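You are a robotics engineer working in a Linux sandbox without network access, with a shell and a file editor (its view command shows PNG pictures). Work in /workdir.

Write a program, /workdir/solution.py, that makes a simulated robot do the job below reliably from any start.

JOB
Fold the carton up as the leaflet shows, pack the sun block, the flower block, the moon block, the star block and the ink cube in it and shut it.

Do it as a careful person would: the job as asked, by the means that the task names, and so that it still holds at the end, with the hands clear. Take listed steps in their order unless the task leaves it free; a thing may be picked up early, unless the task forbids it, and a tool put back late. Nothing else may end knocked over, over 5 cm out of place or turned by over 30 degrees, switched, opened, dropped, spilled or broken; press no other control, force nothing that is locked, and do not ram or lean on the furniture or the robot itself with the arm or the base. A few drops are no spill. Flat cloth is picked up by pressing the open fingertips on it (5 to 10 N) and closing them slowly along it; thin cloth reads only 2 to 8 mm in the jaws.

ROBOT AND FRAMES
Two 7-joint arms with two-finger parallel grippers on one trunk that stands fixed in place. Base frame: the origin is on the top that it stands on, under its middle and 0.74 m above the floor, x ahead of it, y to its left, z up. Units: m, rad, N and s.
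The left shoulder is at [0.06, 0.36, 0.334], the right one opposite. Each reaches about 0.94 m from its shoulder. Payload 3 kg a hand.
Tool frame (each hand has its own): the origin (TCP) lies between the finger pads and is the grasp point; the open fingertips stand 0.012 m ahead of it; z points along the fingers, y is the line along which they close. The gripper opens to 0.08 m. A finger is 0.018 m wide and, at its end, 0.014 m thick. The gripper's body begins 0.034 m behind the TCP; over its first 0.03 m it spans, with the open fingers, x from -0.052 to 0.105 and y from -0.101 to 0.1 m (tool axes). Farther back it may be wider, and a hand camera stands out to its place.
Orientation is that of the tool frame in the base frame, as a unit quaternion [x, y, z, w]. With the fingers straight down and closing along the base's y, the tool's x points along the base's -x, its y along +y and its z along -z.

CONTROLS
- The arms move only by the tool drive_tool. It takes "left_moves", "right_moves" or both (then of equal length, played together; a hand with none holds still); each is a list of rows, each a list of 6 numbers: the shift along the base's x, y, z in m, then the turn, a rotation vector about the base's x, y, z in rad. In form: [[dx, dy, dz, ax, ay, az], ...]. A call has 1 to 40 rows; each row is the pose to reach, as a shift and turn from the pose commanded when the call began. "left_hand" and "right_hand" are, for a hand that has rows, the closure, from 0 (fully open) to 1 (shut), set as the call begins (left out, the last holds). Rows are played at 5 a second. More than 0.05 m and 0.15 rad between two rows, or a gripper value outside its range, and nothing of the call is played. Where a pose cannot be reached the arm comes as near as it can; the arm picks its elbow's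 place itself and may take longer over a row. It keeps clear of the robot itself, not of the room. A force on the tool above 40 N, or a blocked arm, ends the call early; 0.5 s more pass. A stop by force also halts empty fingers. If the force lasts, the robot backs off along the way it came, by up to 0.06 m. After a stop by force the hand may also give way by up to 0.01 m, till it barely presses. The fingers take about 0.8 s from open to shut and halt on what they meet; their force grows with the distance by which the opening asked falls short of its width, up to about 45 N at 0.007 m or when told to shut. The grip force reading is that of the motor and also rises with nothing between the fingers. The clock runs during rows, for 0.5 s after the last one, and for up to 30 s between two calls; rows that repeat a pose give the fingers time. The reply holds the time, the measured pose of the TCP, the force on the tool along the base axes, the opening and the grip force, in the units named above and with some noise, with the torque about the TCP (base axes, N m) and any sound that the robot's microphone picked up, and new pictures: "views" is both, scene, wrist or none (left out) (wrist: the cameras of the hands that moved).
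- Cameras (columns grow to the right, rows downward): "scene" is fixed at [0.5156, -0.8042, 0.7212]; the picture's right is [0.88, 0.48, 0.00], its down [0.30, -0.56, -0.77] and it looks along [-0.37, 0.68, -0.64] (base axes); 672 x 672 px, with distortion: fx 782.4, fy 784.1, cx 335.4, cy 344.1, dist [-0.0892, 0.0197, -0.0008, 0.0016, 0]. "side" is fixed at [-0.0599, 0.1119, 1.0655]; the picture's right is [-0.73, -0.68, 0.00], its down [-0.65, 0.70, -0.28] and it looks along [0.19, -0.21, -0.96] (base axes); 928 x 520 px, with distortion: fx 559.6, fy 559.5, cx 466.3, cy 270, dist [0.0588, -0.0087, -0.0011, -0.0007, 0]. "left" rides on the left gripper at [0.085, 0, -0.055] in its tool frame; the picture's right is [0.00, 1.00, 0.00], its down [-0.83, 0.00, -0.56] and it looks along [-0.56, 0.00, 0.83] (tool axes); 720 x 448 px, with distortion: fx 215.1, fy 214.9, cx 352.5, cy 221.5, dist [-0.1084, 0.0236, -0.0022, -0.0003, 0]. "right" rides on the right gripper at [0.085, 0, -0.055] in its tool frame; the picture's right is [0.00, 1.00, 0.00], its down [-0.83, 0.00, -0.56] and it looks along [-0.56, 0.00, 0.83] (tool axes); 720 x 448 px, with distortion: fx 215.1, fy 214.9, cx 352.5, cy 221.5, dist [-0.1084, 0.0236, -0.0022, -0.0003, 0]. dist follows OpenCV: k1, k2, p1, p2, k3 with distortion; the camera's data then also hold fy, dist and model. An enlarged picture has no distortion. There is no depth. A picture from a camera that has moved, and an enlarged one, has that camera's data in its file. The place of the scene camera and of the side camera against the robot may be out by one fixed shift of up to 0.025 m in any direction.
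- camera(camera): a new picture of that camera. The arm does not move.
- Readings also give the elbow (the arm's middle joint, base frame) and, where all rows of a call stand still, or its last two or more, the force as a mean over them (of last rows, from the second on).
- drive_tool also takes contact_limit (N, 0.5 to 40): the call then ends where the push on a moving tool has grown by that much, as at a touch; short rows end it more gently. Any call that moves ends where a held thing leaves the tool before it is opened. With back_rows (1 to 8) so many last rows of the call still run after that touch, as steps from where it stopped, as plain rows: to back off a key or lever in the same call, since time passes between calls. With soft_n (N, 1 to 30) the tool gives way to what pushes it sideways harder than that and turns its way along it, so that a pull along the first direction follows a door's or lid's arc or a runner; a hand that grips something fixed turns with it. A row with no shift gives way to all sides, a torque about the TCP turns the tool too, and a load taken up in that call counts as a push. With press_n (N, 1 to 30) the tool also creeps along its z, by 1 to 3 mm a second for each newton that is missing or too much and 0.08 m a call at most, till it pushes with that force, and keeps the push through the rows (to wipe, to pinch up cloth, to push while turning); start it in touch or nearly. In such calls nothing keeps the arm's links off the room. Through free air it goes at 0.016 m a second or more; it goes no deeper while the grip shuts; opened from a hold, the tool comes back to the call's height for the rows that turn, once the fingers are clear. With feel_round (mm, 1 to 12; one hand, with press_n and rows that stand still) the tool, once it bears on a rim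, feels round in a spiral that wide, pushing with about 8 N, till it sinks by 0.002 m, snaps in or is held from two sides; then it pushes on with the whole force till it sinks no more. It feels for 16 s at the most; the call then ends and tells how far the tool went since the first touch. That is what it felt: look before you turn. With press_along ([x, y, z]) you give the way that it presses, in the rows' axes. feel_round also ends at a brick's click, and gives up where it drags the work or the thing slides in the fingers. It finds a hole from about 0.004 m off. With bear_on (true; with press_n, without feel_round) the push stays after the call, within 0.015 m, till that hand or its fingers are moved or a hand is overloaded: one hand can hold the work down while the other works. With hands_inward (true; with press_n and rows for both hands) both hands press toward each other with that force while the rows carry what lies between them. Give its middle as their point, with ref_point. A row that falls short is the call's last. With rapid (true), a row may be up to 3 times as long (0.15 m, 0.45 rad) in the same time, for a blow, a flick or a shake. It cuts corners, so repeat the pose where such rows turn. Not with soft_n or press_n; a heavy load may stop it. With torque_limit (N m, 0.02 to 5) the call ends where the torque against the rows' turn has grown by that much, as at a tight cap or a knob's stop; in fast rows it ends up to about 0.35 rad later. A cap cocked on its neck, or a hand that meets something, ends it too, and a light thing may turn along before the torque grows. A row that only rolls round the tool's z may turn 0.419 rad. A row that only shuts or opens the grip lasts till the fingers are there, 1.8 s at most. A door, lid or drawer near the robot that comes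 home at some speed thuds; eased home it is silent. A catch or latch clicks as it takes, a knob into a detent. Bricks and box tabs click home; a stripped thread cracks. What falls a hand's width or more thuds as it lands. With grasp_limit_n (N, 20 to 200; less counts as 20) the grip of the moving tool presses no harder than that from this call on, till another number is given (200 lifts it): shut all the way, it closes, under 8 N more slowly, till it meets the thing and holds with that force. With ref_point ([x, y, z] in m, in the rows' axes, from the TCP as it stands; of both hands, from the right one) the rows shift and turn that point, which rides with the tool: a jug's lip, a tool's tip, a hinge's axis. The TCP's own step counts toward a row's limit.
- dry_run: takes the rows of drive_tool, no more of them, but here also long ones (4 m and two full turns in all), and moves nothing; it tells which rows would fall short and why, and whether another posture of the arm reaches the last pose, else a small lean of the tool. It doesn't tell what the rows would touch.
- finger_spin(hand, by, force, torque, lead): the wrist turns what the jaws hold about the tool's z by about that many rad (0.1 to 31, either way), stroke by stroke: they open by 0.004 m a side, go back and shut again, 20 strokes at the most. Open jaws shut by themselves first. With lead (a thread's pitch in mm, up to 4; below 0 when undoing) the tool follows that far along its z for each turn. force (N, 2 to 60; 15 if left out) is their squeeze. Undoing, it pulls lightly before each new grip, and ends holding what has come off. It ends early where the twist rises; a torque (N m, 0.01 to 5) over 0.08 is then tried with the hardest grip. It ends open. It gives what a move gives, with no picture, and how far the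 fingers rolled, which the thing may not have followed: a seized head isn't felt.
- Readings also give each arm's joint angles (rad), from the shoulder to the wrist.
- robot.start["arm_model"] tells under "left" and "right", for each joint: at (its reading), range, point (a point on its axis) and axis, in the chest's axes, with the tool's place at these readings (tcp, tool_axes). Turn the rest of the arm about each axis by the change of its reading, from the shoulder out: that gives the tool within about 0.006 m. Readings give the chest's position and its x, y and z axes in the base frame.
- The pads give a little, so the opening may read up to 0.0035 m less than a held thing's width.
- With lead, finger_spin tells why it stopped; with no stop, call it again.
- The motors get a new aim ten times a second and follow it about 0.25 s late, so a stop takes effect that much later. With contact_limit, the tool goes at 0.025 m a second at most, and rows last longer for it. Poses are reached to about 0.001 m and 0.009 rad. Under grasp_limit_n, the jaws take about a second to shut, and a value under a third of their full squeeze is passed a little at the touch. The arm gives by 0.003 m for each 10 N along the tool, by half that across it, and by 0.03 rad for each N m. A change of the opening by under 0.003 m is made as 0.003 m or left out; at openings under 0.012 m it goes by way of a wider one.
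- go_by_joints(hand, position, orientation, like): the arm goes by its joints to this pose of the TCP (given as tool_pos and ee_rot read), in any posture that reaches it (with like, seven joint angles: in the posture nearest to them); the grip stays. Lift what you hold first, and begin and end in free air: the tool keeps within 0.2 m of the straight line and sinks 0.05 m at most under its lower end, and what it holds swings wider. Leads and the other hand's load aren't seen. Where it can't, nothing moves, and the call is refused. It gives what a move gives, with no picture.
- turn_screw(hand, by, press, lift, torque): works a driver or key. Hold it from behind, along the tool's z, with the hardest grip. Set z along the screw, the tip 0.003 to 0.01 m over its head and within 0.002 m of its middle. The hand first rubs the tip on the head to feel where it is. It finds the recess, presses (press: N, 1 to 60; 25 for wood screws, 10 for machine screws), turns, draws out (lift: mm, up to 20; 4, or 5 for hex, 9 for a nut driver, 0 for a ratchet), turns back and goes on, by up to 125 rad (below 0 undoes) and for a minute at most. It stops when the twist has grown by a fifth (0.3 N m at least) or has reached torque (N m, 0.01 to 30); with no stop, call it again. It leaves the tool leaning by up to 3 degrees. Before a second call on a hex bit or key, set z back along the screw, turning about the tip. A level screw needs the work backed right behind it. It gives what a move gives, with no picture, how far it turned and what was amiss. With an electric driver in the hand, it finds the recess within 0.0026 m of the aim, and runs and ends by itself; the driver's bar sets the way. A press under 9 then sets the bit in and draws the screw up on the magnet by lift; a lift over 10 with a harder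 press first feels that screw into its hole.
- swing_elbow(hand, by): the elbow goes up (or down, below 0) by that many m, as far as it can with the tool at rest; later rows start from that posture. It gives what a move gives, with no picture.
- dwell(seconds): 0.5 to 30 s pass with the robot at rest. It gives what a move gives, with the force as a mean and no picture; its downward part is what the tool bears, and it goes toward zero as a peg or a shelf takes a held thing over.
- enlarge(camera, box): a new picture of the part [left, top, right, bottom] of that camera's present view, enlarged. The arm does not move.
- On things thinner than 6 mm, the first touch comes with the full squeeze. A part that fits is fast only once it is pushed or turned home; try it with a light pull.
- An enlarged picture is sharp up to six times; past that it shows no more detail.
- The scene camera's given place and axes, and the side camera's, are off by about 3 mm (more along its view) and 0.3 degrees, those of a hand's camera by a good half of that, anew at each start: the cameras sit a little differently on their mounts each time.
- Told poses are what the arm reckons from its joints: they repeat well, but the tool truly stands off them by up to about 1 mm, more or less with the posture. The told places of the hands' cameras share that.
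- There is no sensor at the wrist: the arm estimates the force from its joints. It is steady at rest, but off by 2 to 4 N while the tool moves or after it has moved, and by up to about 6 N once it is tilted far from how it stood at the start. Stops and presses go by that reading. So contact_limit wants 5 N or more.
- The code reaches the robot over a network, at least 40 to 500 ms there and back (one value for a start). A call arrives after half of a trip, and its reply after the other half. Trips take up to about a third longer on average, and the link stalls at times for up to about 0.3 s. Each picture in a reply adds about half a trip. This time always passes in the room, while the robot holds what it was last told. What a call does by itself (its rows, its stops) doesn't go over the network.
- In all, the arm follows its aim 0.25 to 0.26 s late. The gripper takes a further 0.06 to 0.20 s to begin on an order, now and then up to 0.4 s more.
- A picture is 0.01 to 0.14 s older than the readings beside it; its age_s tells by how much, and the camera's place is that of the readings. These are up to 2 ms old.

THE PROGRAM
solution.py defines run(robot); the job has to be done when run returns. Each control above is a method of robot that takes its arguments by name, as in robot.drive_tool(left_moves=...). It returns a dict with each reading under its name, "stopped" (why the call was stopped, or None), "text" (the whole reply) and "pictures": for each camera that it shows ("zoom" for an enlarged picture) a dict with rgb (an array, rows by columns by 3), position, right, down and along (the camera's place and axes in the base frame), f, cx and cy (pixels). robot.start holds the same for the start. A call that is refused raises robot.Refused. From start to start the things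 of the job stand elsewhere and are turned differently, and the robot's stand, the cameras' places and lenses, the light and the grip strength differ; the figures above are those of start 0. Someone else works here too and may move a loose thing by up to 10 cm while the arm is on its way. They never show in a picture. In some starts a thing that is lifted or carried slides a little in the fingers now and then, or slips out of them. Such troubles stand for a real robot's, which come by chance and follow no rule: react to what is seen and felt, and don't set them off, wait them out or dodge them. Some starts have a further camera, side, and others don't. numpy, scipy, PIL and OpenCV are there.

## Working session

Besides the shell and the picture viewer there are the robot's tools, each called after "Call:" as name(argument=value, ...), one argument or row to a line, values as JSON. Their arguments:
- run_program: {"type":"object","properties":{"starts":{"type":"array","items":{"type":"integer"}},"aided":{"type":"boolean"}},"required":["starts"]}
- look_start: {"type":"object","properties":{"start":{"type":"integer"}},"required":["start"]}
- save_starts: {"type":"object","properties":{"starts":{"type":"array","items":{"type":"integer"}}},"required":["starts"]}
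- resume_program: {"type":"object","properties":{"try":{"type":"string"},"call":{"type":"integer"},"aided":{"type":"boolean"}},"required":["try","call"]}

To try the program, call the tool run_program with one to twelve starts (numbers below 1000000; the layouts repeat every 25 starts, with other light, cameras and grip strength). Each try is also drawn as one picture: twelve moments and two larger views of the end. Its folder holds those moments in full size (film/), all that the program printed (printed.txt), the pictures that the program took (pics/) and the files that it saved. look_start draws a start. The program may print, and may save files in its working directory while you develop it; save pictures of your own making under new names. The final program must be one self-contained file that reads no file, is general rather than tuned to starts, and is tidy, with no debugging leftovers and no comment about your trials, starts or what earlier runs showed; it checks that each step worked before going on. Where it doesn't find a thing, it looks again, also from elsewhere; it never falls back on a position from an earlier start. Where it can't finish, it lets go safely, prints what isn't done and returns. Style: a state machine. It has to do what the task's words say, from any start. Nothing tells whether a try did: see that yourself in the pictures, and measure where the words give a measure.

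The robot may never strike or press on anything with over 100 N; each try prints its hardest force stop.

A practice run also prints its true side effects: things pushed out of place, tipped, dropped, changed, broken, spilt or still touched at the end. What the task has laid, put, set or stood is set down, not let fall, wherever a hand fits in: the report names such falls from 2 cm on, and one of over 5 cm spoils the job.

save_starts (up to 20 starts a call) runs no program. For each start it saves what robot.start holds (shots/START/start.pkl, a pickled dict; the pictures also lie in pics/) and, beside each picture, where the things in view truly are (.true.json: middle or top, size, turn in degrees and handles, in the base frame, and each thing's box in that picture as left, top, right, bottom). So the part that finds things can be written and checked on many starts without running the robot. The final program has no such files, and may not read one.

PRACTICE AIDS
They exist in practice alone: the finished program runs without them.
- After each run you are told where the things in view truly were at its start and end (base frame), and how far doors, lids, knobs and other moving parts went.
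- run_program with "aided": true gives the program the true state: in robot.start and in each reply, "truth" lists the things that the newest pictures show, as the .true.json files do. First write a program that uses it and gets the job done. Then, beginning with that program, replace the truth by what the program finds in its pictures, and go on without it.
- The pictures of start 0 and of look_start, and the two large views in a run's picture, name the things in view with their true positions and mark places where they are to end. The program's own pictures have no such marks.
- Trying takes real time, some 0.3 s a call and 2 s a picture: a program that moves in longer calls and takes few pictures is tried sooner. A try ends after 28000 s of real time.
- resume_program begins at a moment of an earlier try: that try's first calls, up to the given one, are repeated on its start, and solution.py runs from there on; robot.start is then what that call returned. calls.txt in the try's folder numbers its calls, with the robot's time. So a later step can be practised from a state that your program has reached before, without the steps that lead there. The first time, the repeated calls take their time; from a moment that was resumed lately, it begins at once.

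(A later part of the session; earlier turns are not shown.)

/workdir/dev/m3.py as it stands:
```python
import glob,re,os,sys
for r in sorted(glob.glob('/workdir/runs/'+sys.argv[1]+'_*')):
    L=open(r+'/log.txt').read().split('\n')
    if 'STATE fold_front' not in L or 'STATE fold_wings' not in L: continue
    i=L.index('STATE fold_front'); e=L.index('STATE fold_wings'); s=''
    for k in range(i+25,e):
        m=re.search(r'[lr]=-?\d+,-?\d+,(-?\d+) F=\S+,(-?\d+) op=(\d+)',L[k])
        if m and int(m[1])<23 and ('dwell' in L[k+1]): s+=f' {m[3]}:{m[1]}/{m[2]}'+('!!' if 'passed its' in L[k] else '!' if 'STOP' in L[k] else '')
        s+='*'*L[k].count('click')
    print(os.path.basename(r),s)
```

Call:
resume_program(
  try="108_start501",
  call=185,
  aided=true,
)

```text
start 501: the program ran to its end; ended at 530 s after 36 calls; force stops 0; side effects: order tray was pushed out of place; picture: runs/117_start501/film.png
truly, at the start (base frame, m): carton middle [0.144, 0.151, 0.002], turned -4.0 degrees; sun block middle [0.251, -0.142, 0.014], turned 88.0 degrees; carton inside top [0.144, 0.153, 0.003], turned -4.0 degrees; flower block middle [0.19, -0.14, 0.014], turned 88.0 degrees; moon block middle [0.068, -0.134, 0.014], turned 88.0 degrees; star block middle [0.007, -0.132, 0.014], turned 88.0 degrees; ink cube middle [0.129, -0.137, 0.014], turned 88.0 degrees; desk fan speed dial middle [0.65, -0.705, 0.107], turned to 0.0 degrees (shut 0.0, open 120.0); desk fan middle [0.65, -0.775, 0.26], turned 180.0 degrees
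truly, at the end (base frame, m): carton middle [0.262, 0.116, 0.002], turned 0.0 degrees; sun block middle [0.315, -0.212, 0.014], turned 90.0 degrees; carton inside top [0.262, 0.118, 0.003], turned 0.0 degrees; flower block middle [0.254, -0.212, 0.014], turned 90.0 degrees; moon block middle [0.132, -0.212, 0.014], turned 90.0 degrees; star block middle [0.071, -0.212, 0.014], turned 90.0 degrees; ink cube middle [0.193, -0.211, 0.014], turned 90.0 degrees; carton wall top middle [0.262, 0.048, 0.051], turned to 86.3 degrees (shut 90.0, open 0.0); carton inner wall middle [0.262, 0.052, 0.027], turned to 92.8 degrees (shut 90.0, open 0.0); carton front wall middle [0.262, 0.044, 0.026], turned to 89.4 degrees (shut 90.0, open 0.0); carton left front ear middle [0.209, 0.048, 0.026], turned to 89.6 degrees (shut 90.0, open 0.0); carton right back ear middle [0.316, 0.188, 0.026], turned to 83.7 degrees (shut 90.0, open 0.0); carton left side middle [0.18, 0.116, 0.026], turned to 89.1 degrees (shut 90.0, open 0.0); carton right side middle [0.344, 0.116, 0.026], turned to 89.1 degrees (shut 90.0, open 0.0); carton right lid wing middle [0.357, 0.307, 0.002], turned to -0.0 degrees (shut 90.0, open 0.0); carton left back ear middle [0.208, 0.185, 0.026], turned to 89.4 degrees (shut 90.0, open 0.0)
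truly, parts that move: desk fan speed dial turns from 0 (shut) to 120 (open) degrees: 0 at the start, 0 to 0 on the way, 0 at the end; carton front wall turns from 90 (shut) to 0 (open) degrees: 90.6 at the start, 88 to 90.6 on the way, 89.4 at the end; carton inner wall turns from 90 (shut) to 0 (open) degrees: 121.5 at the start, 70.3 to 121.5 on the way, 92.8 at the end; carton wall top turns from 90 (shut) to 0 (open) degrees: 57.8 at the start, 53.6 to 89 on the way, 86.3 at the end; carton left front ear turns from 90 (shut) to 0 (open) degrees: 90 at the start, 89.4 to 91.7 on the way, 89.6 at the end; carton right front ear turns from 90 (shut) to 0 (open) degrees: 90 at the start, 89.7 to 90 on the way, 89.7 at the end; carton left side turns from 90 (shut) to 0 (open) degrees: 87.6 at the start, 87.6 to 89.2 on the way, 89.1 at the end; carton right back ear turns from 90 (shut) to 0 (open) degrees: 84.1 at the start, 83.7 to 84.1 on the way, 83.7 at the end
```

```bash
cd /workdir; sed -n '/=== live/,$p' $(ls -d runs/*start501|tail -1)/log.txt | grep "PK\|click\|Trace\|Error\|STOP" | cut -c1-100
```

```text
  PK 3 90.1 65.8 107.8 88.1 88.1 89.7 89.7 F [-4.6  6.5 25.4] op 14 z 19.6 0 [ 263. -114.  180.]
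#190 drive r=252,47,24 F=-0,-0,-2 op=13 STOP stopped in row 6 (right hand): the held thing left the 
  PK 3 90.3 66.1 113.8 88.2 88.2 89.8 89.7 F [-3.3  6.8 26.1] op 9 z 19.9 0 [ 263. -115.  180.]
  PK 3 90.5 69.2 106.3 88.3 88.3 90.2 89.7 F [-3.2  5.6 23.2] op 13 z 19.1 0 [ 263. -116.  181.]
  PK 5 90.1 88.2 70.3 89.1 89.1 91.5 89.7 F [-3.9  1.3 20.1] op 30 z 17.0 0 [ 262. -117.  180.]
#210 drive r=252,48,18 F=-2,-5,20 op=14 heard: click, click
  PK 3 90.0 80.2 98.8 88.8 88.8 89.8 89.7 F [-2.5  4.8 20.1] op 14 z 18.3 2 [ 262. -115.  180.]
  PK 5 90.6 86.9 93.1 89.1 89.1 90.4 89.7 F [-2.1  8.2 20.3] op 30 z 17.2 2 [ 262. -115.  180.]
  PK end 89.4 86.3 92.8 89.1 89.1 89.6 89.7 F [ 0.2  0.9 -1.5] op 50 z 93.2 2 [ 262. -116.  180.]
```

```bash
cd /workdir; ./mk; cp -r src bak/src_118
```

```text
ok None
```

Call:
run_program(
  starts=[512,513,514,515,516,517,518,519,520,521,523,524],
  aided=false,
)

```text
start 512: the program ran to its end; ended at 1006 s after 414 calls; force stops 0; side effects: none; picture: runs/118_start512/film.png
truly, at the start (base frame, m): carton middle [0.19, -0.155, 0.002], turned 172.0 degrees; sun block middle [0.049, 0.151, 0.014], turned -95.0 degrees; carton inside top [0.19, -0.157, 0.003], turned 172.0 degrees; flower block middle [0.11, 0.145, 0.014], turned -95.0 degrees; moon block middle [0.231, 0.134, 0.014], turned -95.0 degrees; star block middle [0.292, 0.128, 0.014], turned -95.0 degrees; ink cube middle [0.171, 0.139, 0.014], turned -95.0 degrees; yellow t-shirt middle [0.481, 0.349, 0.036], its own corners (two of the hem, then the upper outer ends) [[0.402, 0.345, 0.005], [0.474, 0.353, 0.005], [0.53, 0.251, 0.005], [0.426, 0.426, 0.005]], the middle of its top edge [0.565, 0.326, 0.009], 20% lying open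; box folding leaflet middle [0.5, -0.056, 0.133], turned -84.0 degrees; blue basket middle [0.478, 0.34, 0.04], turned -90.0 degrees; carton left front ear middle [0.309, -0.074, 0.002], turned to -0.0 degrees (shut 90.0, open 0.0)
truly, at the end (base frame, m): carton middle [0.195, -0.071, 0.002], turned -166.0 degrees; carton inside top [0.196, -0.073, 0.003], turned -166.0 degrees; moon block middle [0.17, -0.08, 0.013], turned 14.0 degrees; ink cube middle [0.161, -0.043, 0.013], turned -77.0 degrees; box folding leaflet middle [0.504, -0.055, 0.133], turned -83.0 degrees; fabric ink pad middle [0.506, -0.572, 0.015], turned -84.0 degrees; folded yellow t-shirt middle [0.163, -0.585, 0.031], turned -89.0 degrees; folded yellow t-shirt middle [0.173, -0.581, 0.01], turned -91.0 degrees; fabric stamp middle [0.51, -0.65, 0.035], turned -90.0 degrees; green tray middle [0.508, -0.61, 0.008], turned -87.0 degrees; carton left lid wing middle [0.27, -0.057, 0.031], turned to 93.8 degrees (shut 90.0, open 0.0); carton left back ear middle [0.264, -0.124, 0.026], turned to 89.4 degrees (shut 90.0, open 0.0); carton left side middle [0.275, -0.051, 0.026], turned to 89.7 degrees (shut 90.0, open 0.0); carton lid middle [0.197, -0.078, 0.049], turned to 93.5 degrees (shut 90.0, open 0.0)
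truly, parts that move: carton left front ear turns from 90 (shut) to 0 (open) degrees: -0 at the start, -1.2 to 141.2 on the way, 89.6 at the end; carton left side turns from 90 (shut) to 0 (open) degrees: -0 at the start, -0 to 135.3 on the way, 89.7 at the end; carton left lid wing turns from 90 (shut) to 0 (open) degrees: 0 at the start, 0 to 157.6 on the way, 93.8 at the end; carton lid flap turns from 90 (shut) to 0 (open) degrees: 0 at the start, 0 to 117.5 on the way, 86.2 at the end; carton inner wall turns from 90 (shut) to 0 (open) degrees: 0 at the start, 0 to 106.3 on the way, 90.1 at the end; carton wall top turns from 90 (shut) to 0 (open) degrees: -0 at the start, -0.3 to 98.2 on the way, 89.1 at the end; carton front wall turns from 90 (shut) to 0 (open) degrees: -0 at the start, -0 to 90.6 on the way, 89.4 at the end; carton right front ear turns from 90 (shut) to 0 (open) degrees: -0 at the start, -0.2 to 150.9 on the way, 89.6 at the end

start 513: the program ran to its end; ended at 1019 s after 452 calls; force stops 0; side effects: none; picture: runs/118_start513/film.png
truly, at the start (base frame, m): carton middle [0.116, -0.143, 0.002], turned 170.0 degrees; sun block middle [0.062, 0.093, 0.014], turned -85.0 degrees; carton inside top [0.116, -0.144, 0.003], turned 170.0 degrees; flower block middle [0.122, 0.099, 0.014], turned -85.0 degrees; moon block middle [0.244, 0.11, 0.014], turned -85.0 degrees; star block middle [0.304, 0.116, 0.014], turned -85.0 degrees; ink cube middle [0.183, 0.105, 0.014], turned -85.0 degrees; yellow t-shirt middle [0.481, 0.299, 0.036], its own corners (two of the hem, then the upper outer ends) [[0.402, 0.295, 0.005], [0.474, 0.303, 0.005], [0.53, 0.201, 0.005], [0.426, 0.376, 0.005]], the middle of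 its top edge [0.565, 0.276, 0.009], 20% lying open; blue basket middle [0.478, 0.29, 0.04], turned -90.0 degrees; box folding leaflet middle [0.414, -0.175, 0.133], turned -91.0 degrees; carton left front ear middle [0.237, -0.064, 0.002], turned to -0.0 degrees (shut 90.0, open 0.0); carton left side middle [0.221, -0.16, 0.002], turned to -0.0 degrees (shut 90.0, open 0.0)
truly, at the end (base frame, m): carton middle [0.19, -0.09, 0.002], turned -170.0 degrees; sun block middle [0.195, -0.127, 0.013], turned -82.0 degrees; carton inside top [0.191, -0.092, 0.003], turned -170.0 degrees; flower block middle [0.216, -0.088, 0.013], turned -81.0 degrees; moon block middle [0.161, -0.098, 0.013], turned 10.0 degrees; star block middle [0.211, -0.054, 0.013], turned 9.0 degrees; ink cube middle [0.156, -0.06, 0.013], turned -81.0 degrees; box folding leaflet middle [0.417, -0.175, 0.133], turned -90.0 degrees; fabric ink pad middle [0.506, -0.622, 0.015], turned -84.0 degrees; folded yellow t-shirt middle [0.163, -0.635, 0.031], turned -89.0 degrees; folded yellow t-shirt middle [0.173, -0.631, 0.01], turned -91.0 degrees; green tray middle [0.508, -0.66, 0.008], turned -87.0 degrees; fabric stamp middle [0.51, -0.7, 0.035], turned -90.0 degrees; carton left lid wing middle [0.266, -0.081, 0.033], turned to 92.0 degrees (shut 90.0, open 0.0); carton left side middle [0.271, -0.076, 0.026], turned to 89.3 degrees (shut 90.0, open 0.0); carton left back ear middle [0.255, -0.149, 0.026], turned to 89.4 degrees (shut 90.0, open 0.0)
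truly, parts that move: carton left front ear turns from 90 (shut) to 0 (open) degrees: -0 at the start, -0.1 to 141.5 on the way, 89.6 at the end; carton left side turns from 90 (shut) to 0 (open) degrees: -0 at the start, -0 to 134.2 on the way, 89.3 at the end; carton inner wall turns from 90 (shut) to 0 (open) degrees: 0 at the start, 0 to 109.1 on the way, 90.1 at the end; carton wall top turns from 90 (shut) to 0 (open) degrees: -0 at the start, -0.1 to 97.2 on the way, 89.1 at the end; carton front wall turns from 90 (shut) to 0 (open) degrees: -0 at the start, -0 to 90.7 on the way, 89.4 at the end; carton left lid wing turns from 90 (shut) to 0 (open) degrees: 0 at the start, 0 to 154.9 on the way, 92 at the end; carton left back ear turns from 90 (shut) to 0 (open) degrees: 0 at the start, 0 to 141.9 on the way, 89.4 at the end; carton lid flap turns from 90 (shut) to 0 (open) degrees: 0 at the start, 0 to 117.7 on the way, 87.8 at the end

start 514: the program ran to its end; ended at 1156 s after 440 calls; force stops 1, the hardest at 40 N; side effects: none; picture: runs/118_start514/film.png
truly, at the start (base frame, m): carton middle [0.207, -0.119, 0.002], turned 167.0 degrees; sun block middle [0.071, 0.15, 0.014], turned -101.0 degrees; carton inside top [0.207, -0.121, 0.003], turned 167.0 degrees; flower block middle [0.131, 0.138, 0.014], turned -101.0 degrees; moon block middle [0.251, 0.115, 0.014], turned -101.0 degrees; star block middle [0.311, 0.103, 0.014], turned -101.0 degrees; ink cube middle [0.191, 0.127, 0.014], turned -101.0 degrees; box folding leaflet middle [0.519, -0.086, 0.133], turned -91.0 degrees; yellow t-shirt middle [0.481, 0.349, 0.036], its own corners (two of the hem, then the upper outer ends) [[0.402, 0.345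, 0.005], [0.474, 0.353, 0.005], [0.53, 0.251, 0.005], [0.426, 0.426, 0.005]], the middle of its top edge [0.565, 0.326, 0.009], 20% lying open; blue basket middle [0.478, 0.34, 0.04], turned -90.0 degrees; carton left front ear middle [0.332, -0.047, 0.002], turned to -0.0 degrees (shut 90.0, open 0.0); carton left side middle [0.311, -0.142, 0.002], turned to -0.0 degrees (shut 90.0, open 0.0); carton left back ear middle [0.29, -0.236, 0.002], turned to 0.0 degrees (shut 90.0, open 0.0); carton front wall middle [0.228, -0.025, 0.002], turned to -0.0 degrees (shut 90.0, open 0.0); carton wall top middle [0.234, 0.002, 0.002], turned to -0.0 degrees (shut 90.0, open 0.0); carton inner wall middle [0.24, 0.029, 0.002], turned to 0.0 degrees (shut 90.0, open 0.0)
truly, at the end (base frame, m): carton middle [0.196, -0.06, 0.002], turned -164.0 degrees; sun block middle [0.207, -0.097, 0.013], turned -75.0 degrees; carton inside top [0.196, -0.062, 0.003], turned -164.0 degrees; flower block middle [0.224, -0.053, 0.013], turned -74.0 degrees; moon block middle [0.17, -0.067, 0.013], turned 15.0 degrees; star block middle [0.214, -0.018, 0.013], turned 15.0 degrees; ink cube middle [0.16, -0.033, 0.013], turned -75.0 degrees; box folding leaflet middle [0.521, -0.087, 0.133], turned -91.0 degrees; fabric ink pad middle [0.506, -0.572, 0.015], turned -84.0 degrees; folded yellow t-shirt middle [0.163, -0.585, 0.031], turned -89.0 degrees; folded yellow t-shirt middle [0.173, -0.581, 0.01], turned -91.0 degrees; fabric stamp middle [0.51, -0.65, 0.035], turned -90.0 degrees; green tray middle [0.508, -0.61, 0.008], turned -87.0 degrees; carton left back ear middle [0.267, -0.111, 0.026], turned to 89.4 degrees (shut 90.0, open 0.0); carton left lid wing middle [0.271, -0.044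, 0.03], turned to 92.0 degrees (shut 90.0, open 0.0); carton left side middle [0.275, -0.038, 0.026], turned to 89.5 degrees (shut 90.0, open 0.0)
truly, parts that move: carton left front ear turns from 90 (shut) to 0 (open) degrees: -0 at the start, -0.3 to 141.1 on the way, 89.6 at the end; carton left side turns from 90 (shut) to 0 (open) degrees: -0 at the start, -0 to 134.5 on the way, 89.5 at the end; carton left back ear turns from 90 (shut) to 0 (open) degrees: 0 at the start, -0.3 to 139.6 on the way, 89.4 at the end; carton front wall turns from 90 (shut) to 0 (open) degrees: -0 at the start, -0 to 90.6 on the way, 89.4 at the end; carton wall top turns from 90 (shut) to 0 (open) degrees: -0 at the start, -0.2 to 97.7 on the way, 88.7 at the end; carton inner wall turns from 90 (shut) to 0 (open) degrees: 0 at the start, 0 to 106.2 on the way, 90.5 at the end; carton left lid wing turns from 90 (shut) to 0 (open) degrees: 0 at the start, 0 to 156.4 on the way, 92 at the end; carton right front ear turns from 90 (shut) to 0 (open) degrees: -0 at the start, -0.8 to 152.5 on the way, 89.6 at the end

start 515: the program ran to its end; ended at 1099 s after 452 calls; force stops 0; side effects: none; picture: runs/118_start515/film.png
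truly, at the start (base frame, m): carton middle [0.161, -0.119, 0.002], turned -171.0 degrees; sun block middle [0.032, 0.123, 0.014], turned -87.0 degrees; carton inside top [0.161, -0.121, 0.003], turned -171.0 degrees; flower block middle [0.093, 0.127, 0.014], turned -87.0 degrees; moon block middle [0.215, 0.134, 0.014], turned -87.0 degrees; star block middle [0.276, 0.138, 0.014], turned -87.0 degrees; ink cube middle [0.154, 0.13, 0.014], turned -87.0 degrees; box folding leaflet middle [0.524, -0.063, 0.133], turned -91.0 degrees; yellow t-shirt middle [0.481, 0.349, 0.036], its own corners (two of the hem, then the upper outer ends) [[0.402, 0.345, 0.005], [0.474, 0.353, 0.005], [0.53, 0.251, 0.005], [0.426, 0.426, 0.005]], the middle of its top edge [0.565, 0.326, 0.009], 20% lying open; blue basket middle [0.478, 0.34, 0.04], turned -90.0 degrees; carton left side middle [0.266, -0.102, 0.002], turned to -0.0 degrees (shut 90.0, open 0.0); carton left back ear middle [0.281, -0.197, 0.002], turned to 0.0 degrees (shut 90.0, open 0.0); carton left front ear middle [0.25, -0.006, 0.002], turned to -0.0 degrees (shut 90.0, open 0.0)
truly, at the end (base frame, m): carton middle [0.196, -0.06, 0.002], turned -164.0 degrees; sun block middle [0.206, -0.096, 0.013], turned -74.0 degrees; carton inside top [0.197, -0.062, 0.003], turned -164.0 degrees; flower block middle [0.224, -0.055, 0.013], turned -74.0 degrees; moon block middle [0.17, -0.072, 0.013], turned 16.0 degrees; star block middle [0.214, -0.02, 0.013], turned 15.0 degrees; ink cube middle [0.159, -0.033, 0.013], turned -74.0 degrees; box folding leaflet middle [0.538, -0.061, 0.133], turned -91.0 degrees; fabric ink pad middle [0.506, -0.572, 0.015], turned -84.0 degrees; folded yellow t-shirt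 middle [0.163, -0.585, 0.031], turned -89.0 degrees; folded yellow t-shirt middle [0.173, -0.581, 0.01], turned -91.0 degrees; fabric stamp middle [0.51, -0.65, 0.035], turned -90.0 degrees; green tray middle [0.508, -0.61, 0.008], turned -87.0 degrees; carton left back ear middle [0.267, -0.111, 0.026], turned to 89.4 degrees (shut 90.0, open 0.0); carton left lid wing middle [0.271, -0.044, 0.029], turned to 92.8 degrees (shut 90.0, open 0.0); carton left side middle [0.275, -0.038, 0.026], turned to 89.6 degrees (shut 90.0, open 0.0)
truly, parts that move: carton left side turns from 90 (shut) to 0 (open) degrees: -0 at the start, -0 to 135.6 on the way, 89.6 at the end; carton left back ear turns from 90 (shut) to 0 (open) degrees: 0 at the start, -1.6 to 143.4 on the way, 89.4 at the end; carton left front ear turns from 90 (shut) to 0 (open) degrees: -0 at the start, -1.6 to 140.8 on the way, 89.6 at the end; carton lid flap turns from 90 (shut) to 0 (open) degrees: 0 at the start, 0 to 116.6 on the way, 85.1 at the end; carton left lid wing turns from 90 (shut) to 0 (open) degrees: 0 at the start, 0 to 157.7 on the way, 92.8 at the end; carton front wall turns from 90 (shut) to 0 (open) degrees: -0 at the start, -0 to 90.7 on the way, 89.4 at the end; carton wall top turns from 90 (shut) to 0 (open) degrees: -0 at the start, -0.3 to 97.2 on the way, 89.3 at the end; carton inner wall turns from 90 (shut) to 0 (open) degrees: 0 at the start, 0 to 106.2 on the way, 89.9 at the end

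start 516: the program ran to its end; ended at 1181 s after 471 calls; force stops 0; side effects: none; picture: runs/118_start516/film.png
truly, at the start (base frame, m): carton middle [0.134, -0.138, 0.002], turned -179.0 degrees; sun block middle [0.021, 0.169, 0.014], turned -104.0 degrees; carton inside top [0.134, -0.14, 0.003], turned -179.0 degrees; flower block middle [0.08, 0.154, 0.014], turned -104.0 degrees; moon block middle [0.199, 0.125, 0.014], turned -104.0 degrees; star block middle [0.258, 0.11, 0.014], turned -104.0 degrees; ink cube middle [0.139, 0.14, 0.014], turned -104.0 degrees; yellow t-shirt middle [0.481, 0.35, 0.036], its own corners (two of the hem, then the upper outer ends) [[0.402, 0.345, 0.005], [0.474, 0.353, 0.005], [0.53, 0.251, 0.005], [0.426, 0.426, 0.005]], the middle of its top edge [0.565, 0.327, 0.009], 20% lying open; blue basket middle [0.478, 0.34, 0.04], turned -90.0 degrees; box folding leaflet middle [0.424, -0.174, 0.133], turned -96.0 degrees
truly, at the end (base frame, m): carton middle [0.195, -0.061, 0.002], turned -165.0 degrees; sun block middle [0.206, -0.098, 0.013], turned -75.0 degrees; carton inside top [0.196, -0.062, 0.003], turned -165.0 degrees; flower block middle [0.224, -0.055, 0.013], turned -75.0 degrees; moon block middle [0.17, -0.072, 0.013], turned 15.0 degrees; star block middle [0.215, -0.021, 0.013], turned 15.0 degrees; ink cube middle [0.16, -0.034, 0.013], turned -75.0 degrees; box folding leaflet middle [0.426, -0.172, 0.133], turned -96.0 degrees; fabric ink pad middle [0.506, -0.572, 0.015], turned -84.0 degrees; folded yellow t-shirt middle [0.163, -0.585, 0.031], turned -89.0 degrees; folded yellow t-shirt middle [0.173, -0.581, 0.01], turned -91.0 degrees; fabric stamp middle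 [0.51, -0.65, 0.035], turned -90.0 degrees; green tray middle [0.508, -0.61, 0.008], turned -87.0 degrees; carton left back ear middle [0.265, -0.113, 0.026], turned to 89.4 degrees (shut 90.0, open 0.0); carton left lid wing middle [0.271, -0.045, 0.03], turned to 90.6 degrees (shut 90.0, open 0.0); carton left side middle [0.274, -0.04, 0.026], turned to 89.6 degrees (shut 90.0, open 0.0)
truly, parts that move: carton left lid wing turns from 90 (shut) to 0 (open) degrees: 0 at the start, 0 to 153.7 on the way, 90.6 at the end; carton left front ear turns from 90 (shut) to 0 (open) degrees: -0 at the start, -0.9 to 142.7 on the way, 89.6 at the end; carton wall top turns from 90 (shut) to 0 (open) degrees: -0 at the start, -0.2 to 98.3 on the way, 89.3 at the end; carton inner wall turns from 90 (shut) to 0 (open) degrees: 0 at the start, 0 to 107.8 on the way, 89.8 at the end; carton front wall turns from 90 (shut) to 0 (open) degrees: -0 at the start, -0 to 90.7 on the way, 89.4 at the end; carton left side turns from 90 (shut) to 0 (open) degrees: -0 at the start, -0 to 135 on the way, 89.6 at the end; carton lid flap turns from 90 (shut) to 0 (open) degrees: 0 at the start, 0 to 117.5 on the way, 85.4 at the end; carton lid turns from 90 (shut) to 0 (open) degrees: 0 at the start, -2.1 to 94.3 on the way, 94.3 at the end

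start 517: the program ran to its end; ended at 1033 s after 415 calls; force stops 1, the hardest at 40 N; side effects: none; picture: runs/118_start517/film.png
truly, at the start (base frame, m): carton middle [0.15, -0.178, 0.002], turned 169.0 degrees; sun block middle [0.007, 0.101, 0.014], turned -88.0 degrees; carton inside top [0.149, -0.18, 0.003], turned 169.0 degrees; flower block middle [0.068, 0.103, 0.014], turned -88.0 degrees; moon block middle [0.19, 0.106, 0.014], turned -88.0 degrees; star block middle [0.251, 0.107, 0.014], turned -88.0 degrees; ink cube middle [0.129, 0.104, 0.014], turned -88.0 degrees; yellow t-shirt middle [0.481, 0.299, 0.036], its own corners (two of the hem, then the upper outer ends) [[0.402, 0.295, 0.005], [0.474, 0.303, 0.005], [0.53, 0.201, 0.005], [0.426, 0.376, 0.005]], the middle of its top edge [0.565, 0.276, 0.009], 20% lying open; blue basket middle [0.478, 0.29, 0.04], turned -90.0 degrees; box folding leaflet middle [0.453, -0.193, 0.133], turned -78.0 degrees
truly, at the end (base frame, m): carton middle [0.195, -0.066, 0.002], turned -167.0 degrees; sun block middle [0.203, -0.1, 0.013], turned -77.0 degrees; carton inside top [0.195, -0.067, 0.003], turned -167.0 degrees; flower block middle [0.224, -0.061, 0.013], turned -77.0 degrees; moon block middle [0.169, -0.071, 0.013], turned 12.0 degrees; star block middle [0.216, -0.024, 0.013], turned 12.0 degrees; ink cube middle [0.162, -0.037, 0.013], turned -78.0 degrees; box folding leaflet middle [0.456, -0.188, 0.133], turned -78.0 degrees; fabric ink pad middle [0.506, -0.622, 0.015], turned -84.0 degrees; folded yellow t-shirt middle [0.163, -0.635, 0.031], turned -89.0 degrees; folded yellow t-shirt middle [0.173, -0.631, 0.01], turned -91.0 degrees; green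 tray middle [0.508, -0.66, 0.008], turned -87.0 degrees; fabric stamp middle [0.51, -0.7, 0.035], turned -90.0 degrees; carton left lid wing middle [0.27, -0.053, 0.032], turned to 92.7 degrees (shut 90.0, open 0.0); carton left back ear middle [0.263, -0.12, 0.026], turned to 89.4 degrees (shut 90.0, open 0.0); carton left side middle [0.274, -0.048, 0.026], turned to 89.5 degrees (shut 90.0, open 0.0)
truly, parts that move: carton left lid wing turns from 90 (shut) to 0 (open) degrees: 0 at the start, 0 to 155.7 on the way, 92.7 at the end; carton inner wall turns from 90 (shut) to 0 (open) degrees: 0 at the start, 0 to 108.4 on the way, 89.9 at the end; carton wall top turns from 90 (shut) to 0 (open) degrees: -0 at the start, -0.2 to 98.2 on the way, 89.3 at the end; carton left front ear turns from 90 (shut) to 0 (open) degrees: -0 at the start, -1 to 142.8 on the way, 89.6 at the end; carton front wall turns from 90 (shut) to 0 (open) degrees: -0 at the start, -0 to 90.6 on the way, 89.4 at the end; carton left back ear turns from 90 (shut) to 0 (open) degrees: 0 at the start, -1 to 141.1 on the way, 89.4 at the end; carton lid flap turns from 90 (shut) to 0 (open) degrees: 0 at the start, 0 to 115.2 on the way, 86.8 at the end; carton left side turns from 90 (shut) to 0 (open) degrees: -0 at the start, -0 to 135.1 on the way, 89.5 at the end

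start 518: the program ran to its end; ended at 989 s after 427 calls; force stops 0; side effects: none; picture: runs/118_start518/film.png
truly, at the start (base frame, m): carton middle [0.158, -0.137, 0.002], turned 147.0 degrees; sun block middle [0.033, 0.158, 0.014], turned -96.0 degrees; carton inside top [0.157, -0.139, 0.003], turned 147.0 degrees; flower block middle [0.094, 0.152, 0.014], turned -96.0 degrees; moon block middle [0.215, 0.139, 0.014], turned -96.0 degrees; star block middle [0.276, 0.132, 0.014], turned -96.0 degrees; ink cube middle [0.154, 0.145, 0.014], turned -96.0 degrees; yellow t-shirt middle [0.481, 0.349, 0.036], its own corners (two of the hem, then the upper outer ends) [[0.402, 0.345, 0.005], [0.474, 0.353, 0.005], [0.53, 0.251, 0.005], [0.426, 0.426, 0.005]], the middle of its top edge [0.565, 0.326, 0.009], 20% lying open; box folding leaflet middle [0.418, -0.223, 0.133], turned -96.0 degrees; blue basket middle [0.478, 0.34, 0.04], turned -90.0 degrees; carton left front ear middle [0.3, -0.114, 0.002], turned to -0.0 degrees (shut 90.0, open 0.0)
truly, at the end (base frame, m): carton middle [0.195, -0.068, 0.002], turned -165.0 degrees; carton inside top [0.196, -0.07, 0.003], turned -165.0 degrees; flower block middle [0.223, -0.063, 0.013], turned -76.0 degrees; moon block middle [0.168, -0.075, 0.013], turned 15.0 degrees; star block middle [0.213, -0.027, 0.013], turned 15.0 degrees; ink cube middle [0.159, -0.042, 0.013], turned -75.0 degrees; box folding leaflet middle [0.425, -0.221, 0.133], turned -95.0 degrees; fabric ink pad middle [0.506, -0.572, 0.015], turned -84.0 degrees; folded yellow t-shirt middle [0.163, -0.585, 0.031], turned -89.0 degrees; folded yellow t-shirt middle [0.173, -0.581, 0.01], turned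 -91.0 degrees; fabric stamp middle [0.51, -0.65, 0.035], turned -90.0 degrees; green tray middle [0.508, -0.61, 0.008], turned -87.0 degrees; carton left lid wing middle [0.27, -0.053, 0.033], turned to 93.0 degrees (shut 90.0, open 0.0); carton left back ear middle [0.265, -0.121, 0.026], turned to 89.4 degrees (shut 90.0, open 0.0); carton left side middle [0.274, -0.048, 0.026], turned to 89.3 degrees (shut 90.0, open 0.0); carton lid middle [0.197, -0.075, 0.051], turned to 91.9 degrees (shut 90.0, open 0.0)
truly, parts that move: carton left front ear turns from 90 (shut) to 0 (open) degrees: -0 at the start, -1.3 to 142.2 on the way, 89.6 at the end; carton inner wall turns from 90 (shut) to 0 (open) degrees: 0 at the start, 0 to 106.1 on the way, 89.7 at the end; carton wall top turns from 90 (shut) to 0 (open) degrees: -0 at the start, -0.2 to 98.2 on the way, 89.4 at the end; carton front wall turns from 90 (shut) to 0 (open) degrees: -0 at the start, -0 to 90.6 on the way, 89.4 at the end; carton right front ear turns from 90 (shut) to 0 (open) degrees: -0 at the start, -0 to 150.8 on the way, 89.6 at the end; carton left lid wing turns from 90 (shut) to 0 (open) degrees: 0 at the start, 0 to 156.2 on the way, 93 at the end; carton left back ear turns from 90 (shut) to 0 (open) degrees: 0 at the start, -1.3 to 141.9 on the way, 89.4 at the end; carton left side turns from 90 (shut) to 0 (open) degrees: -0 at the start, -0 to 135.4 on the way, 89.3 at the end

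start 519: the program ran to its end; ended at 941 s after 415 calls; force stops 0; side effects: none; picture: runs/118_start519/film.png
truly, at the start (base frame, m): carton middle [0.179, -0.134, 0.002], turned 173.0 degrees; sun block middle [0.048, 0.152, 0.014], turned -92.0 degrees; carton inside top [0.179, -0.136, 0.003], turned 173.0 degrees; flower block middle [0.109, 0.149, 0.014], turned -92.0 degrees; moon block middle [0.231, 0.145, 0.014], turned -92.0 degrees; star block middle [0.292, 0.143, 0.014], turned -92.0 degrees; ink cube middle [0.17, 0.147, 0.014], turned -92.0 degrees; box folding leaflet middle [0.514, -0.087, 0.133], turned -89.0 degrees; yellow t-shirt middle [0.481, 0.349, 0.036], its own corners (two of the hem, then the upper outer ends) [[0.402, 0.345, 0.005], [0.474, 0.353, 0.005], [0.53, 0.251, 0.005], [0.426, 0.426, 0.005]], the middle of its top edge [0.565, 0.326, 0.009], 20% lying open; blue basket middle [0.478, 0.34, 0.04], turned -90.0 degrees; carton left front ear middle [0.297, -0.051, 0.002], turned to -0.0 degrees (shut 90.0, open 0.0); carton left side middle [0.284, -0.148, 0.002], turned to -0.0 degrees (shut 90.0, open 0.0)
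truly, at the end (base frame, m): carton middle [0.195, -0.066, 0.002], turned -166.0 degrees; sun block middle [0.205, -0.106, 0.013], turned -77.0 degrees; carton inside top [0.195, -0.068, 0.003], turned -166.0 degrees; flower block middle [0.223, -0.062, 0.013], turned -76.0 degrees; moon block middle [0.169, -0.078, 0.013], turned 14.0 degrees; star block middle [0.215, -0.029, 0.013], turned 13.0 degrees; ink cube middle [0.16, -0.039, 0.013], turned -77.0 degrees; box folding leaflet middle [0.519, -0.087, 0.133], turned -89.0 degrees; fabric ink pad middle [0.506, -0.572, 0.015], turned -84.0 degrees; folded yellow t-shirt middle [0.163, -0.585, 0.031], turned -89.0 degrees; folded yellow t-shirt middle [0.173, -0.581, 0.01], turned -91.0 degrees; fabric stamp middle [0.51, -0.65, 0.035], turned -90.0 degrees; green tray middle [0.508, -0.61, 0.008], turned -87.0 degrees; carton left lid wing middle [0.27, -0.052, 0.032], turned to 92.9 degrees (shut 90.0, open 0.0); carton left back ear middle [0.264, -0.12, 0.026], turned to 89.4 degrees (shut 90.0, open 0.0); carton left side middle [0.274, -0.047, 0.026], turned to 89.6 degrees (shut 90.0, open 0.0)
truly, parts that move: carton left front ear turns from 90 (shut) to 0 (open) degrees: -0 at the start, -1.7 to 141.5 on the way, 89.6 at the end; carton left side turns from 90 (shut) to 0 (open) degrees: -0 at the start, -0 to 135.7 on the way, 89.6 at the end; carton left lid wing turns from 90 (shut) to 0 (open) degrees: 0 at the start, 0 to 156.1 on the way, 92.9 at the end; carton inner wall turns from 90 (shut) to 0 (open) degrees: 0 at the start, 0 to 109.2 on the way, 89.9 at the end; carton wall top turns from 90 (shut) to 0 (open) degrees: -0 at the start, -0.3 to 96.8 on the way, 89.3 at the end; carton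 front wall turns from 90 (shut) to 0 (open) degrees: -0 at the start, -0 to 90.7 on the way, 89.4 at the end; carton right front ear turns from 90 (shut) to 0 (open) degrees: -0 at the start, -0.9 to 151.4 on the way, 89.6 at the end; carton lid flap turns from 90 (shut) to 0 (open) degrees: 0 at the start, 0 to 117.5 on the way, 86.7 at the end

start 520: the program ran to its end; ended at 1103 s after 465 calls; force stops 1, the hardest at 43 N; side effects: none; picture: runs/118_start520/film.png
truly, at the start (base frame, m): carton middle [0.244, -0.093, 0.002], turned -165.0 degrees; sun block middle [0.041, 0.163, 0.014], turned -95.0 degrees; carton inside top [0.245, -0.095, 0.003], turned -165.0 degrees; flower block middle [0.102, 0.158, 0.014], turned -95.0 degrees; moon block middle [0.223, 0.149, 0.014], turned -95.0 degrees; star block middle [0.284, 0.144, 0.014], turned -95.0 degrees; ink cube middle [0.162, 0.153, 0.014], turned -95.0 degrees; box folding leaflet middle [0.515, -0.046, 0.133], turned -88.0 degrees; yellow t-shirt middle [0.481, 0.35, 0.036], its own corners (two of the hem, then the upper outer ends) [[0.402, 0.345, 0.005], [0.474, 0.353, 0.005], [0.53, 0.251, 0.005], [0.426, 0.426, 0.005]], the middle of its top edge [0.565, 0.327, 0.009], 20% lying open; blue basket middle [0.478, 0.34, 0.04], turned -90.0 degrees; carton left side middle [0.347, -0.066, 0.002], turned to -0.0 degrees (shut 90.0, open 0.0); carton left back ear middle [0.371, -0.159, 0.002], turned to 0.0 degrees (shut 90.0, open 0.0); carton left front ear middle [0.322, 0.028, 0.002], turned to -0.0 degrees (shut 90.0, open 0.0); carton left lid wing middle [0.386, -0.253, 0.002], turned to 0.0 degrees (shut 90.0, open 0.0); carton back wall middle [0.269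, -0.186, 0.002], turned to -0.0 degrees (shut 90.0, open 0.0); carton front wall middle [0.219, 0.0, 0.002], turned to -0.0 degrees (shut 90.0, open 0.0)
truly, at the end (base frame, m): carton middle [0.196, -0.056, 0.002], turned -164.0 degrees; carton inside top [0.196, -0.057, 0.003], turned -164.0 degrees; moon block middle [0.17, -0.063, 0.013], turned 16.0 degrees; ink cube middle [0.16, -0.028, 0.013], turned -74.0 degrees; box folding leaflet middle [0.518, -0.045, 0.133], turned -88.0 degrees; fabric ink pad middle [0.506, -0.572, 0.015], turned -84.0 degrees; folded yellow t-shirt middle [0.163, -0.585, 0.031], turned -89.0 degrees; folded yellow t-shirt middle [0.173, -0.581, 0.01], turned -91.0 degrees; fabric stamp middle [0.51, -0.65, 0.035], turned -90.0 degrees; green tray middle [0.508, -0.61, 0.008], turned -87.0 degrees; carton left back ear middle [0.267, -0.106, 0.026], turned to 89.4 degrees (shut 90.0, open 0.0); carton left lid wing middle [0.27, -0.038, 0.031], turned to 91.5 degrees (shut 90.0, open 0.0); carton left side middle [0.274, -0.033, 0.026], turned to 89.3 degrees (shut 90.0, open 0.0); carton lid middle [0.198, -0.062, 0.05], turned to 93.2 degrees (shut 90.0, open 0.0)
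truly, parts that move: carton left side turns from 90 (shut) to 0 (open) degrees: -0 at the start, -0 to 135.1 on the way, 89.3 at the end; carton left back ear turns from 90 (shut) to 0 (open) degrees: 0 at the start, -1 to 140.4 on the way, 89.4 at the end; carton left front ear turns from 90 (shut) to 0 (open) degrees: -0 at the start, -1 to 141.6 on the way, 89.6 at the end; carton left lid wing turns from 90 (shut) to 0 (open) degrees: 0 at the start, 0 to 155.8 on the way, 91.5 at the end; carton back wall turns from 90 (shut) to 0 (open) degrees: -0 at the start, -0.8 to 90.5 on the way, 87.5 at the end; carton front wall turns from 90 (shut) to 0 (open) degrees: -0 at the start, -0 to 90.6 on the way, 89.4 at the end; carton lid flap turns from 90 (shut) to 0 (open) degrees: 0 at the start, 0 to 115.5 on the way, 86.4 at the end; carton wall top turns from 90 (shut) to 0 (open) degrees: -0 at the start, -0.1 to 98.2 on the way, 88.4 at the end

start 521: the program ran to its end; ended at 982 s after 415 calls; force stops 0; side effects: none; picture: runs/118_start521/film.png
truly, at the start (base frame, m): carton middle [0.152, -0.149, 0.002], turned 166.0 degrees; sun block middle [0.024, 0.11, 0.014], turned -82.0 degrees; carton inside top [0.152, -0.151, 0.003], turned 166.0 degrees; flower block middle [0.084, 0.119, 0.014], turned -82.0 degrees; moon block middle [0.205, 0.137, 0.014], turned -82.0 degrees; star block middle [0.265, 0.145, 0.014], turned -82.0 degrees; ink cube middle [0.144, 0.128, 0.014], turned -82.0 degrees; yellow t-shirt middle [0.481, 0.349, 0.036], its own corners (two of the hem, then the upper outer ends) [[0.402, 0.345, 0.005], [0.474, 0.353, 0.005], [0.53, 0.251, 0.005], [0.426, 0.426, 0.005]], the middle of its top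 edge [0.565, 0.326, 0.009], 20% lying open; blue basket middle [0.478, 0.34, 0.04], turned -90.0 degrees; box folding leaflet middle [0.432, -0.184, 0.133], turned -102.0 degrees
truly, at the end (base frame, m): carton middle [0.195, -0.066, 0.002], turned -166.0 degrees; sun block middle [0.203, -0.105, 0.013], turned -77.0 degrees; carton inside top [0.196, -0.068, 0.003], turned -166.0 degrees; flower block middle [0.221, -0.062, 0.013], turned -76.0 degrees; moon block middle [0.167, -0.074, 0.013], turned 14.0 degrees; star block middle [0.213, -0.027, 0.013], turned 14.0 degrees; ink cube middle [0.158, -0.04, 0.013], turned -77.0 degrees; box folding leaflet middle [0.435, -0.182, 0.133], turned -102.0 degrees; fabric ink pad middle [0.506, -0.572, 0.015], turned -84.0 degrees; folded yellow t-shirt middle [0.163, -0.585, 0.031], turned -89.0 degrees; folded yellow t-shirt middle [0.173, -0.581, 0.01], turned -91.0 degrees; fabric stamp middle [0.51, -0.65, 0.035], turned -90.0 degrees; green tray middle [0.508, -0.61, 0.008], turned -87.0 degrees; carton left lid wing middle [0.27, -0.052, 0.033], turned to 93.6 degrees (shut 90.0, open 0.0); carton left back ear middle [0.264, -0.12, 0.026], turned to 89.4 degrees (shut 90.0, open 0.0); carton left side middle [0.275, -0.047, 0.026], turned to 89.3 degrees (shut 90.0, open 0.0)
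truly, parts that move: carton left lid wing turns from 90 (shut) to 0 (open) degrees: 0 at the start, 0 to 157.1 on the way, 93.6 at the end; carton inner wall turns from 90 (shut) to 0 (open) degrees: 0 at the start, 0 to 108.8 on the way, 89.8 at the end; carton wall top turns from 90 (shut) to 0 (open) degrees: -0 at the start, -0.2 to 98.3 on the way, 89.3 at the end; carton left front ear turns from 90 (shut) to 0 (open) degrees: -0 at the start, -2 to 141.1 on the way, 89.6 at the end; carton front wall turns from 90 (shut) to 0 (open) degrees: -0 at the start, -0 to 90.7 on the way, 89.4 at the end; carton left side turns from 90 (shut) to 0 (open) degrees: -0 at the start, -0 to 136 on the way, 89.3 at the end; carton left back ear turns from 90 (shut) to 0 (open) degrees: 0 at the start, -2 to 140.5 on the way, 89.4 at the end; carton lid flap turns from 90 (shut) to 0 (open) degrees: 0 at the start, 0 to 116.3 on the way, 87.7 at the end

start 523: the program ran to its end; ended at 1036 s after 463 calls; force stops 0; side effects: none; picture: runs/118_start523/film.png
truly, at the start (base frame, m): carton middle [0.167, -0.091, 0.002], turned 160.0 degrees; sun block middle [0.045, 0.144, 0.014], turned -91.0 degrees; carton inside top [0.166, -0.092, 0.003], turned 160.0 degrees; flower block middle [0.106, 0.142, 0.014], turned -91.0 degrees; moon block middle [0.228, 0.14, 0.014], turned -91.0 degrees; star block middle [0.289, 0.138, 0.014], turned -91.0 degrees; ink cube middle [0.167, 0.141, 0.014], turned -91.0 degrees; box folding leaflet middle [0.462, -0.05, 0.133], turned -87.0 degrees; yellow t-shirt middle [0.481, 0.349, 0.036], its own corners (two of the hem, then the upper outer ends) [[0.402, 0.345, 0.005], [0.474, 0.353, 0.005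], [0.53, 0.251, 0.005], [0.426, 0.426, 0.005]], the middle of its top edge [0.565, 0.326, 0.009], 20% lying open; blue basket middle [0.478, 0.34, 0.04], turned -90.0 degrees; carton left front ear middle [0.3, -0.035, 0.002], turned to -0.0 degrees (shut 90.0, open 0.0); carton left side middle [0.267, -0.127, 0.002], turned to -0.0 degrees (shut 90.0, open 0.0); carton inner wall middle [0.219, 0.052, 0.002], turned to 0.0 degrees (shut 90.0, open 0.0); carton wall top middle [0.21, 0.026, 0.002], turned to -0.0 degrees (shut 90.0, open 0.0); carton front wall middle [0.2, 0.0, 0.002], turned to -0.0 degrees (shut 90.0, open 0.0)
truly, at the end (base frame, m): carton middle [0.195, -0.061, 0.002], turned -163.0 degrees; sun block middle [0.207, -0.095, 0.013], turned -74.0 degrees; carton inside top [0.196, -0.063, 0.003], turned -163.0 degrees; flower block middle [0.224, -0.054, 0.013], turned -74.0 degrees; moon block middle [0.169, -0.069, 0.013], turned 16.0 degrees; star block middle [0.213, -0.018, 0.013], turned 16.0 degrees; ink cube middle [0.159, -0.035, 0.013], turned -74.0 degrees; box folding leaflet middle [0.465, -0.049, 0.133], turned -87.0 degrees; fabric ink pad middle [0.506, -0.572, 0.015], turned -84.0 degrees; folded yellow t-shirt middle [0.163, -0.585, 0.031], turned -89.0 degrees; folded yellow t-shirt middle [0.173, -0.581, 0.01], turned -91.0 degrees; fabric stamp middle [0.51, -0.65, 0.035], turned -90.0 degrees; green tray middle [0.508, -0.61, 0.008], turned -87.0 degrees; carton left back ear middle [0.267, -0.111, 0.026], turned to 89.4 degrees (shut 90.0, open 0.0); carton left lid wing middle [0.27, -0.044, 0.03], turned to 91.3 degrees (shut 90.0, open 0.0); carton left side middle [0.274, -0.038, 0.026], turned to 89.5 degrees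 (shut 90.0, open 0.0)
truly, parts that move: carton left front ear turns from 90 (shut) to 0 (open) degrees: -0 at the start, -1.7 to 141.5 on the way, 89.6 at the end; carton left side turns from 90 (shut) to 0 (open) degrees: -0 at the start, -0 to 135.7 on the way, 89.5 at the end; carton inner wall turns from 90 (shut) to 0 (open) degrees: 0 at the start, 0 to 109.4 on the way, 90.3 at the end; carton wall top turns from 90 (shut) to 0 (open) degrees: -0 at the start, -0.1 to 97.9 on the way, 88.9 at the end; carton front wall turns from 90 (shut) to 0 (open) degrees: -0 at the start, -0 to 90.6 on the way, 89.4 at the end; carton right front ear turns from 90 (shut) to 0 (open) degrees: -0 at the start, -0.5 to 151.1 on the way, 89.6 at the end; carton left lid wing turns from 90 (shut) to 0 (open) degrees: 0 at the start, 0 to 155.3 on the way, 91.3 at the end; carton left back ear turns from 90 (shut) to 0 (open) degrees: 0 at the start, -1.7 to 142.1 on the way, 89.4 at the end

start 524: the program ran to its end; ended at 925 s after 404 calls; force stops 0; side effects: none; picture: runs/118_start524/film.png
truly, at the start (base frame, m): carton middle [0.169, 0.13, 0.002], turned 15.0 degrees; sun block middle [0.24, -0.138, 0.014], turned 96.0 degrees; carton inside top [0.169, 0.132, 0.003], turned 15.0 degrees; flower block middle [0.179, -0.144, 0.014], turned 96.0 degrees; moon block middle [0.058, -0.155, 0.014], turned 96.0 degrees; star block middle [-0.003, -0.161, 0.014], turned 96.0 degrees; ink cube middle [0.119, -0.15, 0.014], turned 96.0 degrees; carton right front ear middle [0.297, 0.064, 0.002], turned to -0.0 degrees (shut 90.0, open 0.0)
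truly, at the end (base frame, m): carton middle [0.194, 0.042, 0.002], turned -17.0 degrees; sun block middle [0.204, 0.076, 0.013], turned -16.0 degrees; carton inside top [0.195, 0.044, 0.003], turned -17.0 degrees; flower block middle [0.22, 0.038, 0.013], turned -17.0 degrees; moon block middle [0.168, 0.054, 0.013], turned 74.0 degrees; star block middle [0.21, 0.001, 0.013], turned 74.0 degrees; ink cube middle [0.157, 0.017, 0.013], turned 73.0 degrees; folded yellow t-shirt middle [0.087, 0.585, 0.031], turned 91.0 degrees; folded yellow t-shirt middle [0.077, 0.581, 0.01], turned 89.0 degrees; carton right front ear middle [0.225, -0.038, 0.026], turned to 89.6 degrees (shut 90.0, open 0.0); carton wall top middle [0.175, -0.023, 0.051], turned to 88.9 degrees (shut 90.0, open 0.0); order tray middle [0.119, -0.148, 0.005], turned -174.0 degrees
truly, parts that move: carton right front ear turns from 90 (shut) to 0 (open) degrees: -0 at the start, -2.8 to 145.2 on the way, 89.6 at the end; desk fan vanes turns from 0 (shut) to 180 (open) degrees: 0 at the start, 0 to 0 on the way, 0 at the end; carton inner wall turns from 90 (shut) to 0 (open) degrees: 0 at the start, 0 to 108 on the way, 90.2 at the end; carton wall top turns from 90 (shut) to 0 (open) degrees: -0 at the start, -0.2 to 97.6 on the way, 88.9 at the end; carton front wall turns from 90 (shut) to 0 (open) degrees: -0 at the start, -0.1 to 90.6 on the way, 89.4 at the end; carton left front ear turns from 90 (shut) to 0 (open) degrees: -0 at the start, -1.2 to 150.5 on the way, 89.6 at the end; carton right side turns from 90 (shut) to 0 (open) degrees: 0 at the start, 0 to 136.6 on the way, 90 at the end; carton left side turns from 90 (shut) to 0 (open) degrees: -0 at the start, -0 to 135.3 on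 the way, 89.6 at the end
```

```bash
cd /workdir; ./sm 118; python3 dev/m3.py 118
```

```text
== 118_start512 15:30-15:56 415 calls; surve1 leafl2 tray2 blank2 sides2 ears5 front2 wings3 back3 flap2 pack6 shut2 box2 tray2 leafl2 
== 118_start513 15:31-15:57 453 calls; surve1 leafl2 tray2 blank5 sides2 ears5 front2 wings3 back3 flap2 pack6 shut2 box2 tray2 leafl2 
== 118_start514 15:30-15:59 441 calls; surve1 leafl2 tray2 blank2 sides2 ears5 front2 wings3 back3 flap2 pack6 shut3 box2 tray2 leafl2 
== 118_start515 15:30-15:58 453 calls; surve1 leafl2 tray2 blank4 sides2 ears5 front2 wings3 back3 flap2 pack6 shut3 box2 tray2 leafl1 
== 118_start516 15:30-16:00 472 calls; surve1 leafl2 tray2 blank5 sides2 ears5 front2 wings3 back3 flap2 pack6 shut3 box2 tray2 leafl2 
== 118_start517 15:30-15:56 416 calls; surve1 leafl2 tray2 blank2 sides2 ears5 front2 wings3 back3 flap2 pack6 shut2 box2 tray2 leafl2 
== 118_start518 15:30-15:56 428 calls; surve1 leafl2 tray2 blank3 sides2 ears5 front2 wings3 back3 flap2 pack6 shut2 box2 tray2 leafl2 
== 118_start519 15:31-15:55 416 calls; surve1 leafl2 tray2 blank2 sides2 ears5 front2 wings3 back3 flap2 pack6 shut2 box2 tray2 leafl2 
== 118_start520 15:30-15:58 466 calls; surve1 leafl2 tray2 blank2 sides2 ears5 front2 wings3 back3 flap2 pack6 shut4 box2 tray2 leafl2 
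#393 Trouble while trying to shut the lid: stopped in row 4 (left hand): the force on the tool passed its limit at 43 N (the readi
== 118_start521 15:31-15:56 416 calls; surve1 leafl2 tray2 blank2 sides2 ears5 front2 wings3 back3 flap2 pack6 shut2 box2 tray2 leafl2 
== 118_start523 15:31-15:58 464 calls; surve1 leafl2 tray2 blank4 sides2 ears5 front2 wings3 back3 flap2 pack6 shut3 box2 tray2 leafl2 
== 118_start524 15:30-15:54 405 calls; surve1 tray2 blank3 sides2 ears5 front2 wings3 back3 flap2 pack6 shut2 box2 tray2 leafl1 
118_start512  14:18/18** 30:18/22
118_start513  13:20/24 9:19/24** 30:18/27
118_start514  14:18/20** 30:18/24
118_start515  14:18/18** 30:18/25
118_start516  14:18/18** 30:18/26
118_start517  13:18/18** 30:18/26
118_start518  14:18/20** 30:18/24
118_start519  14:18/21** 30:18/25
118_start520  13:20/26 9:19/21** 30:18/24
118_start521  14:18/21** 30:18/27
118_start523  13:20/22 10:19/21** 30:18/25
118_start524  13:18/17** 30:17/22
```

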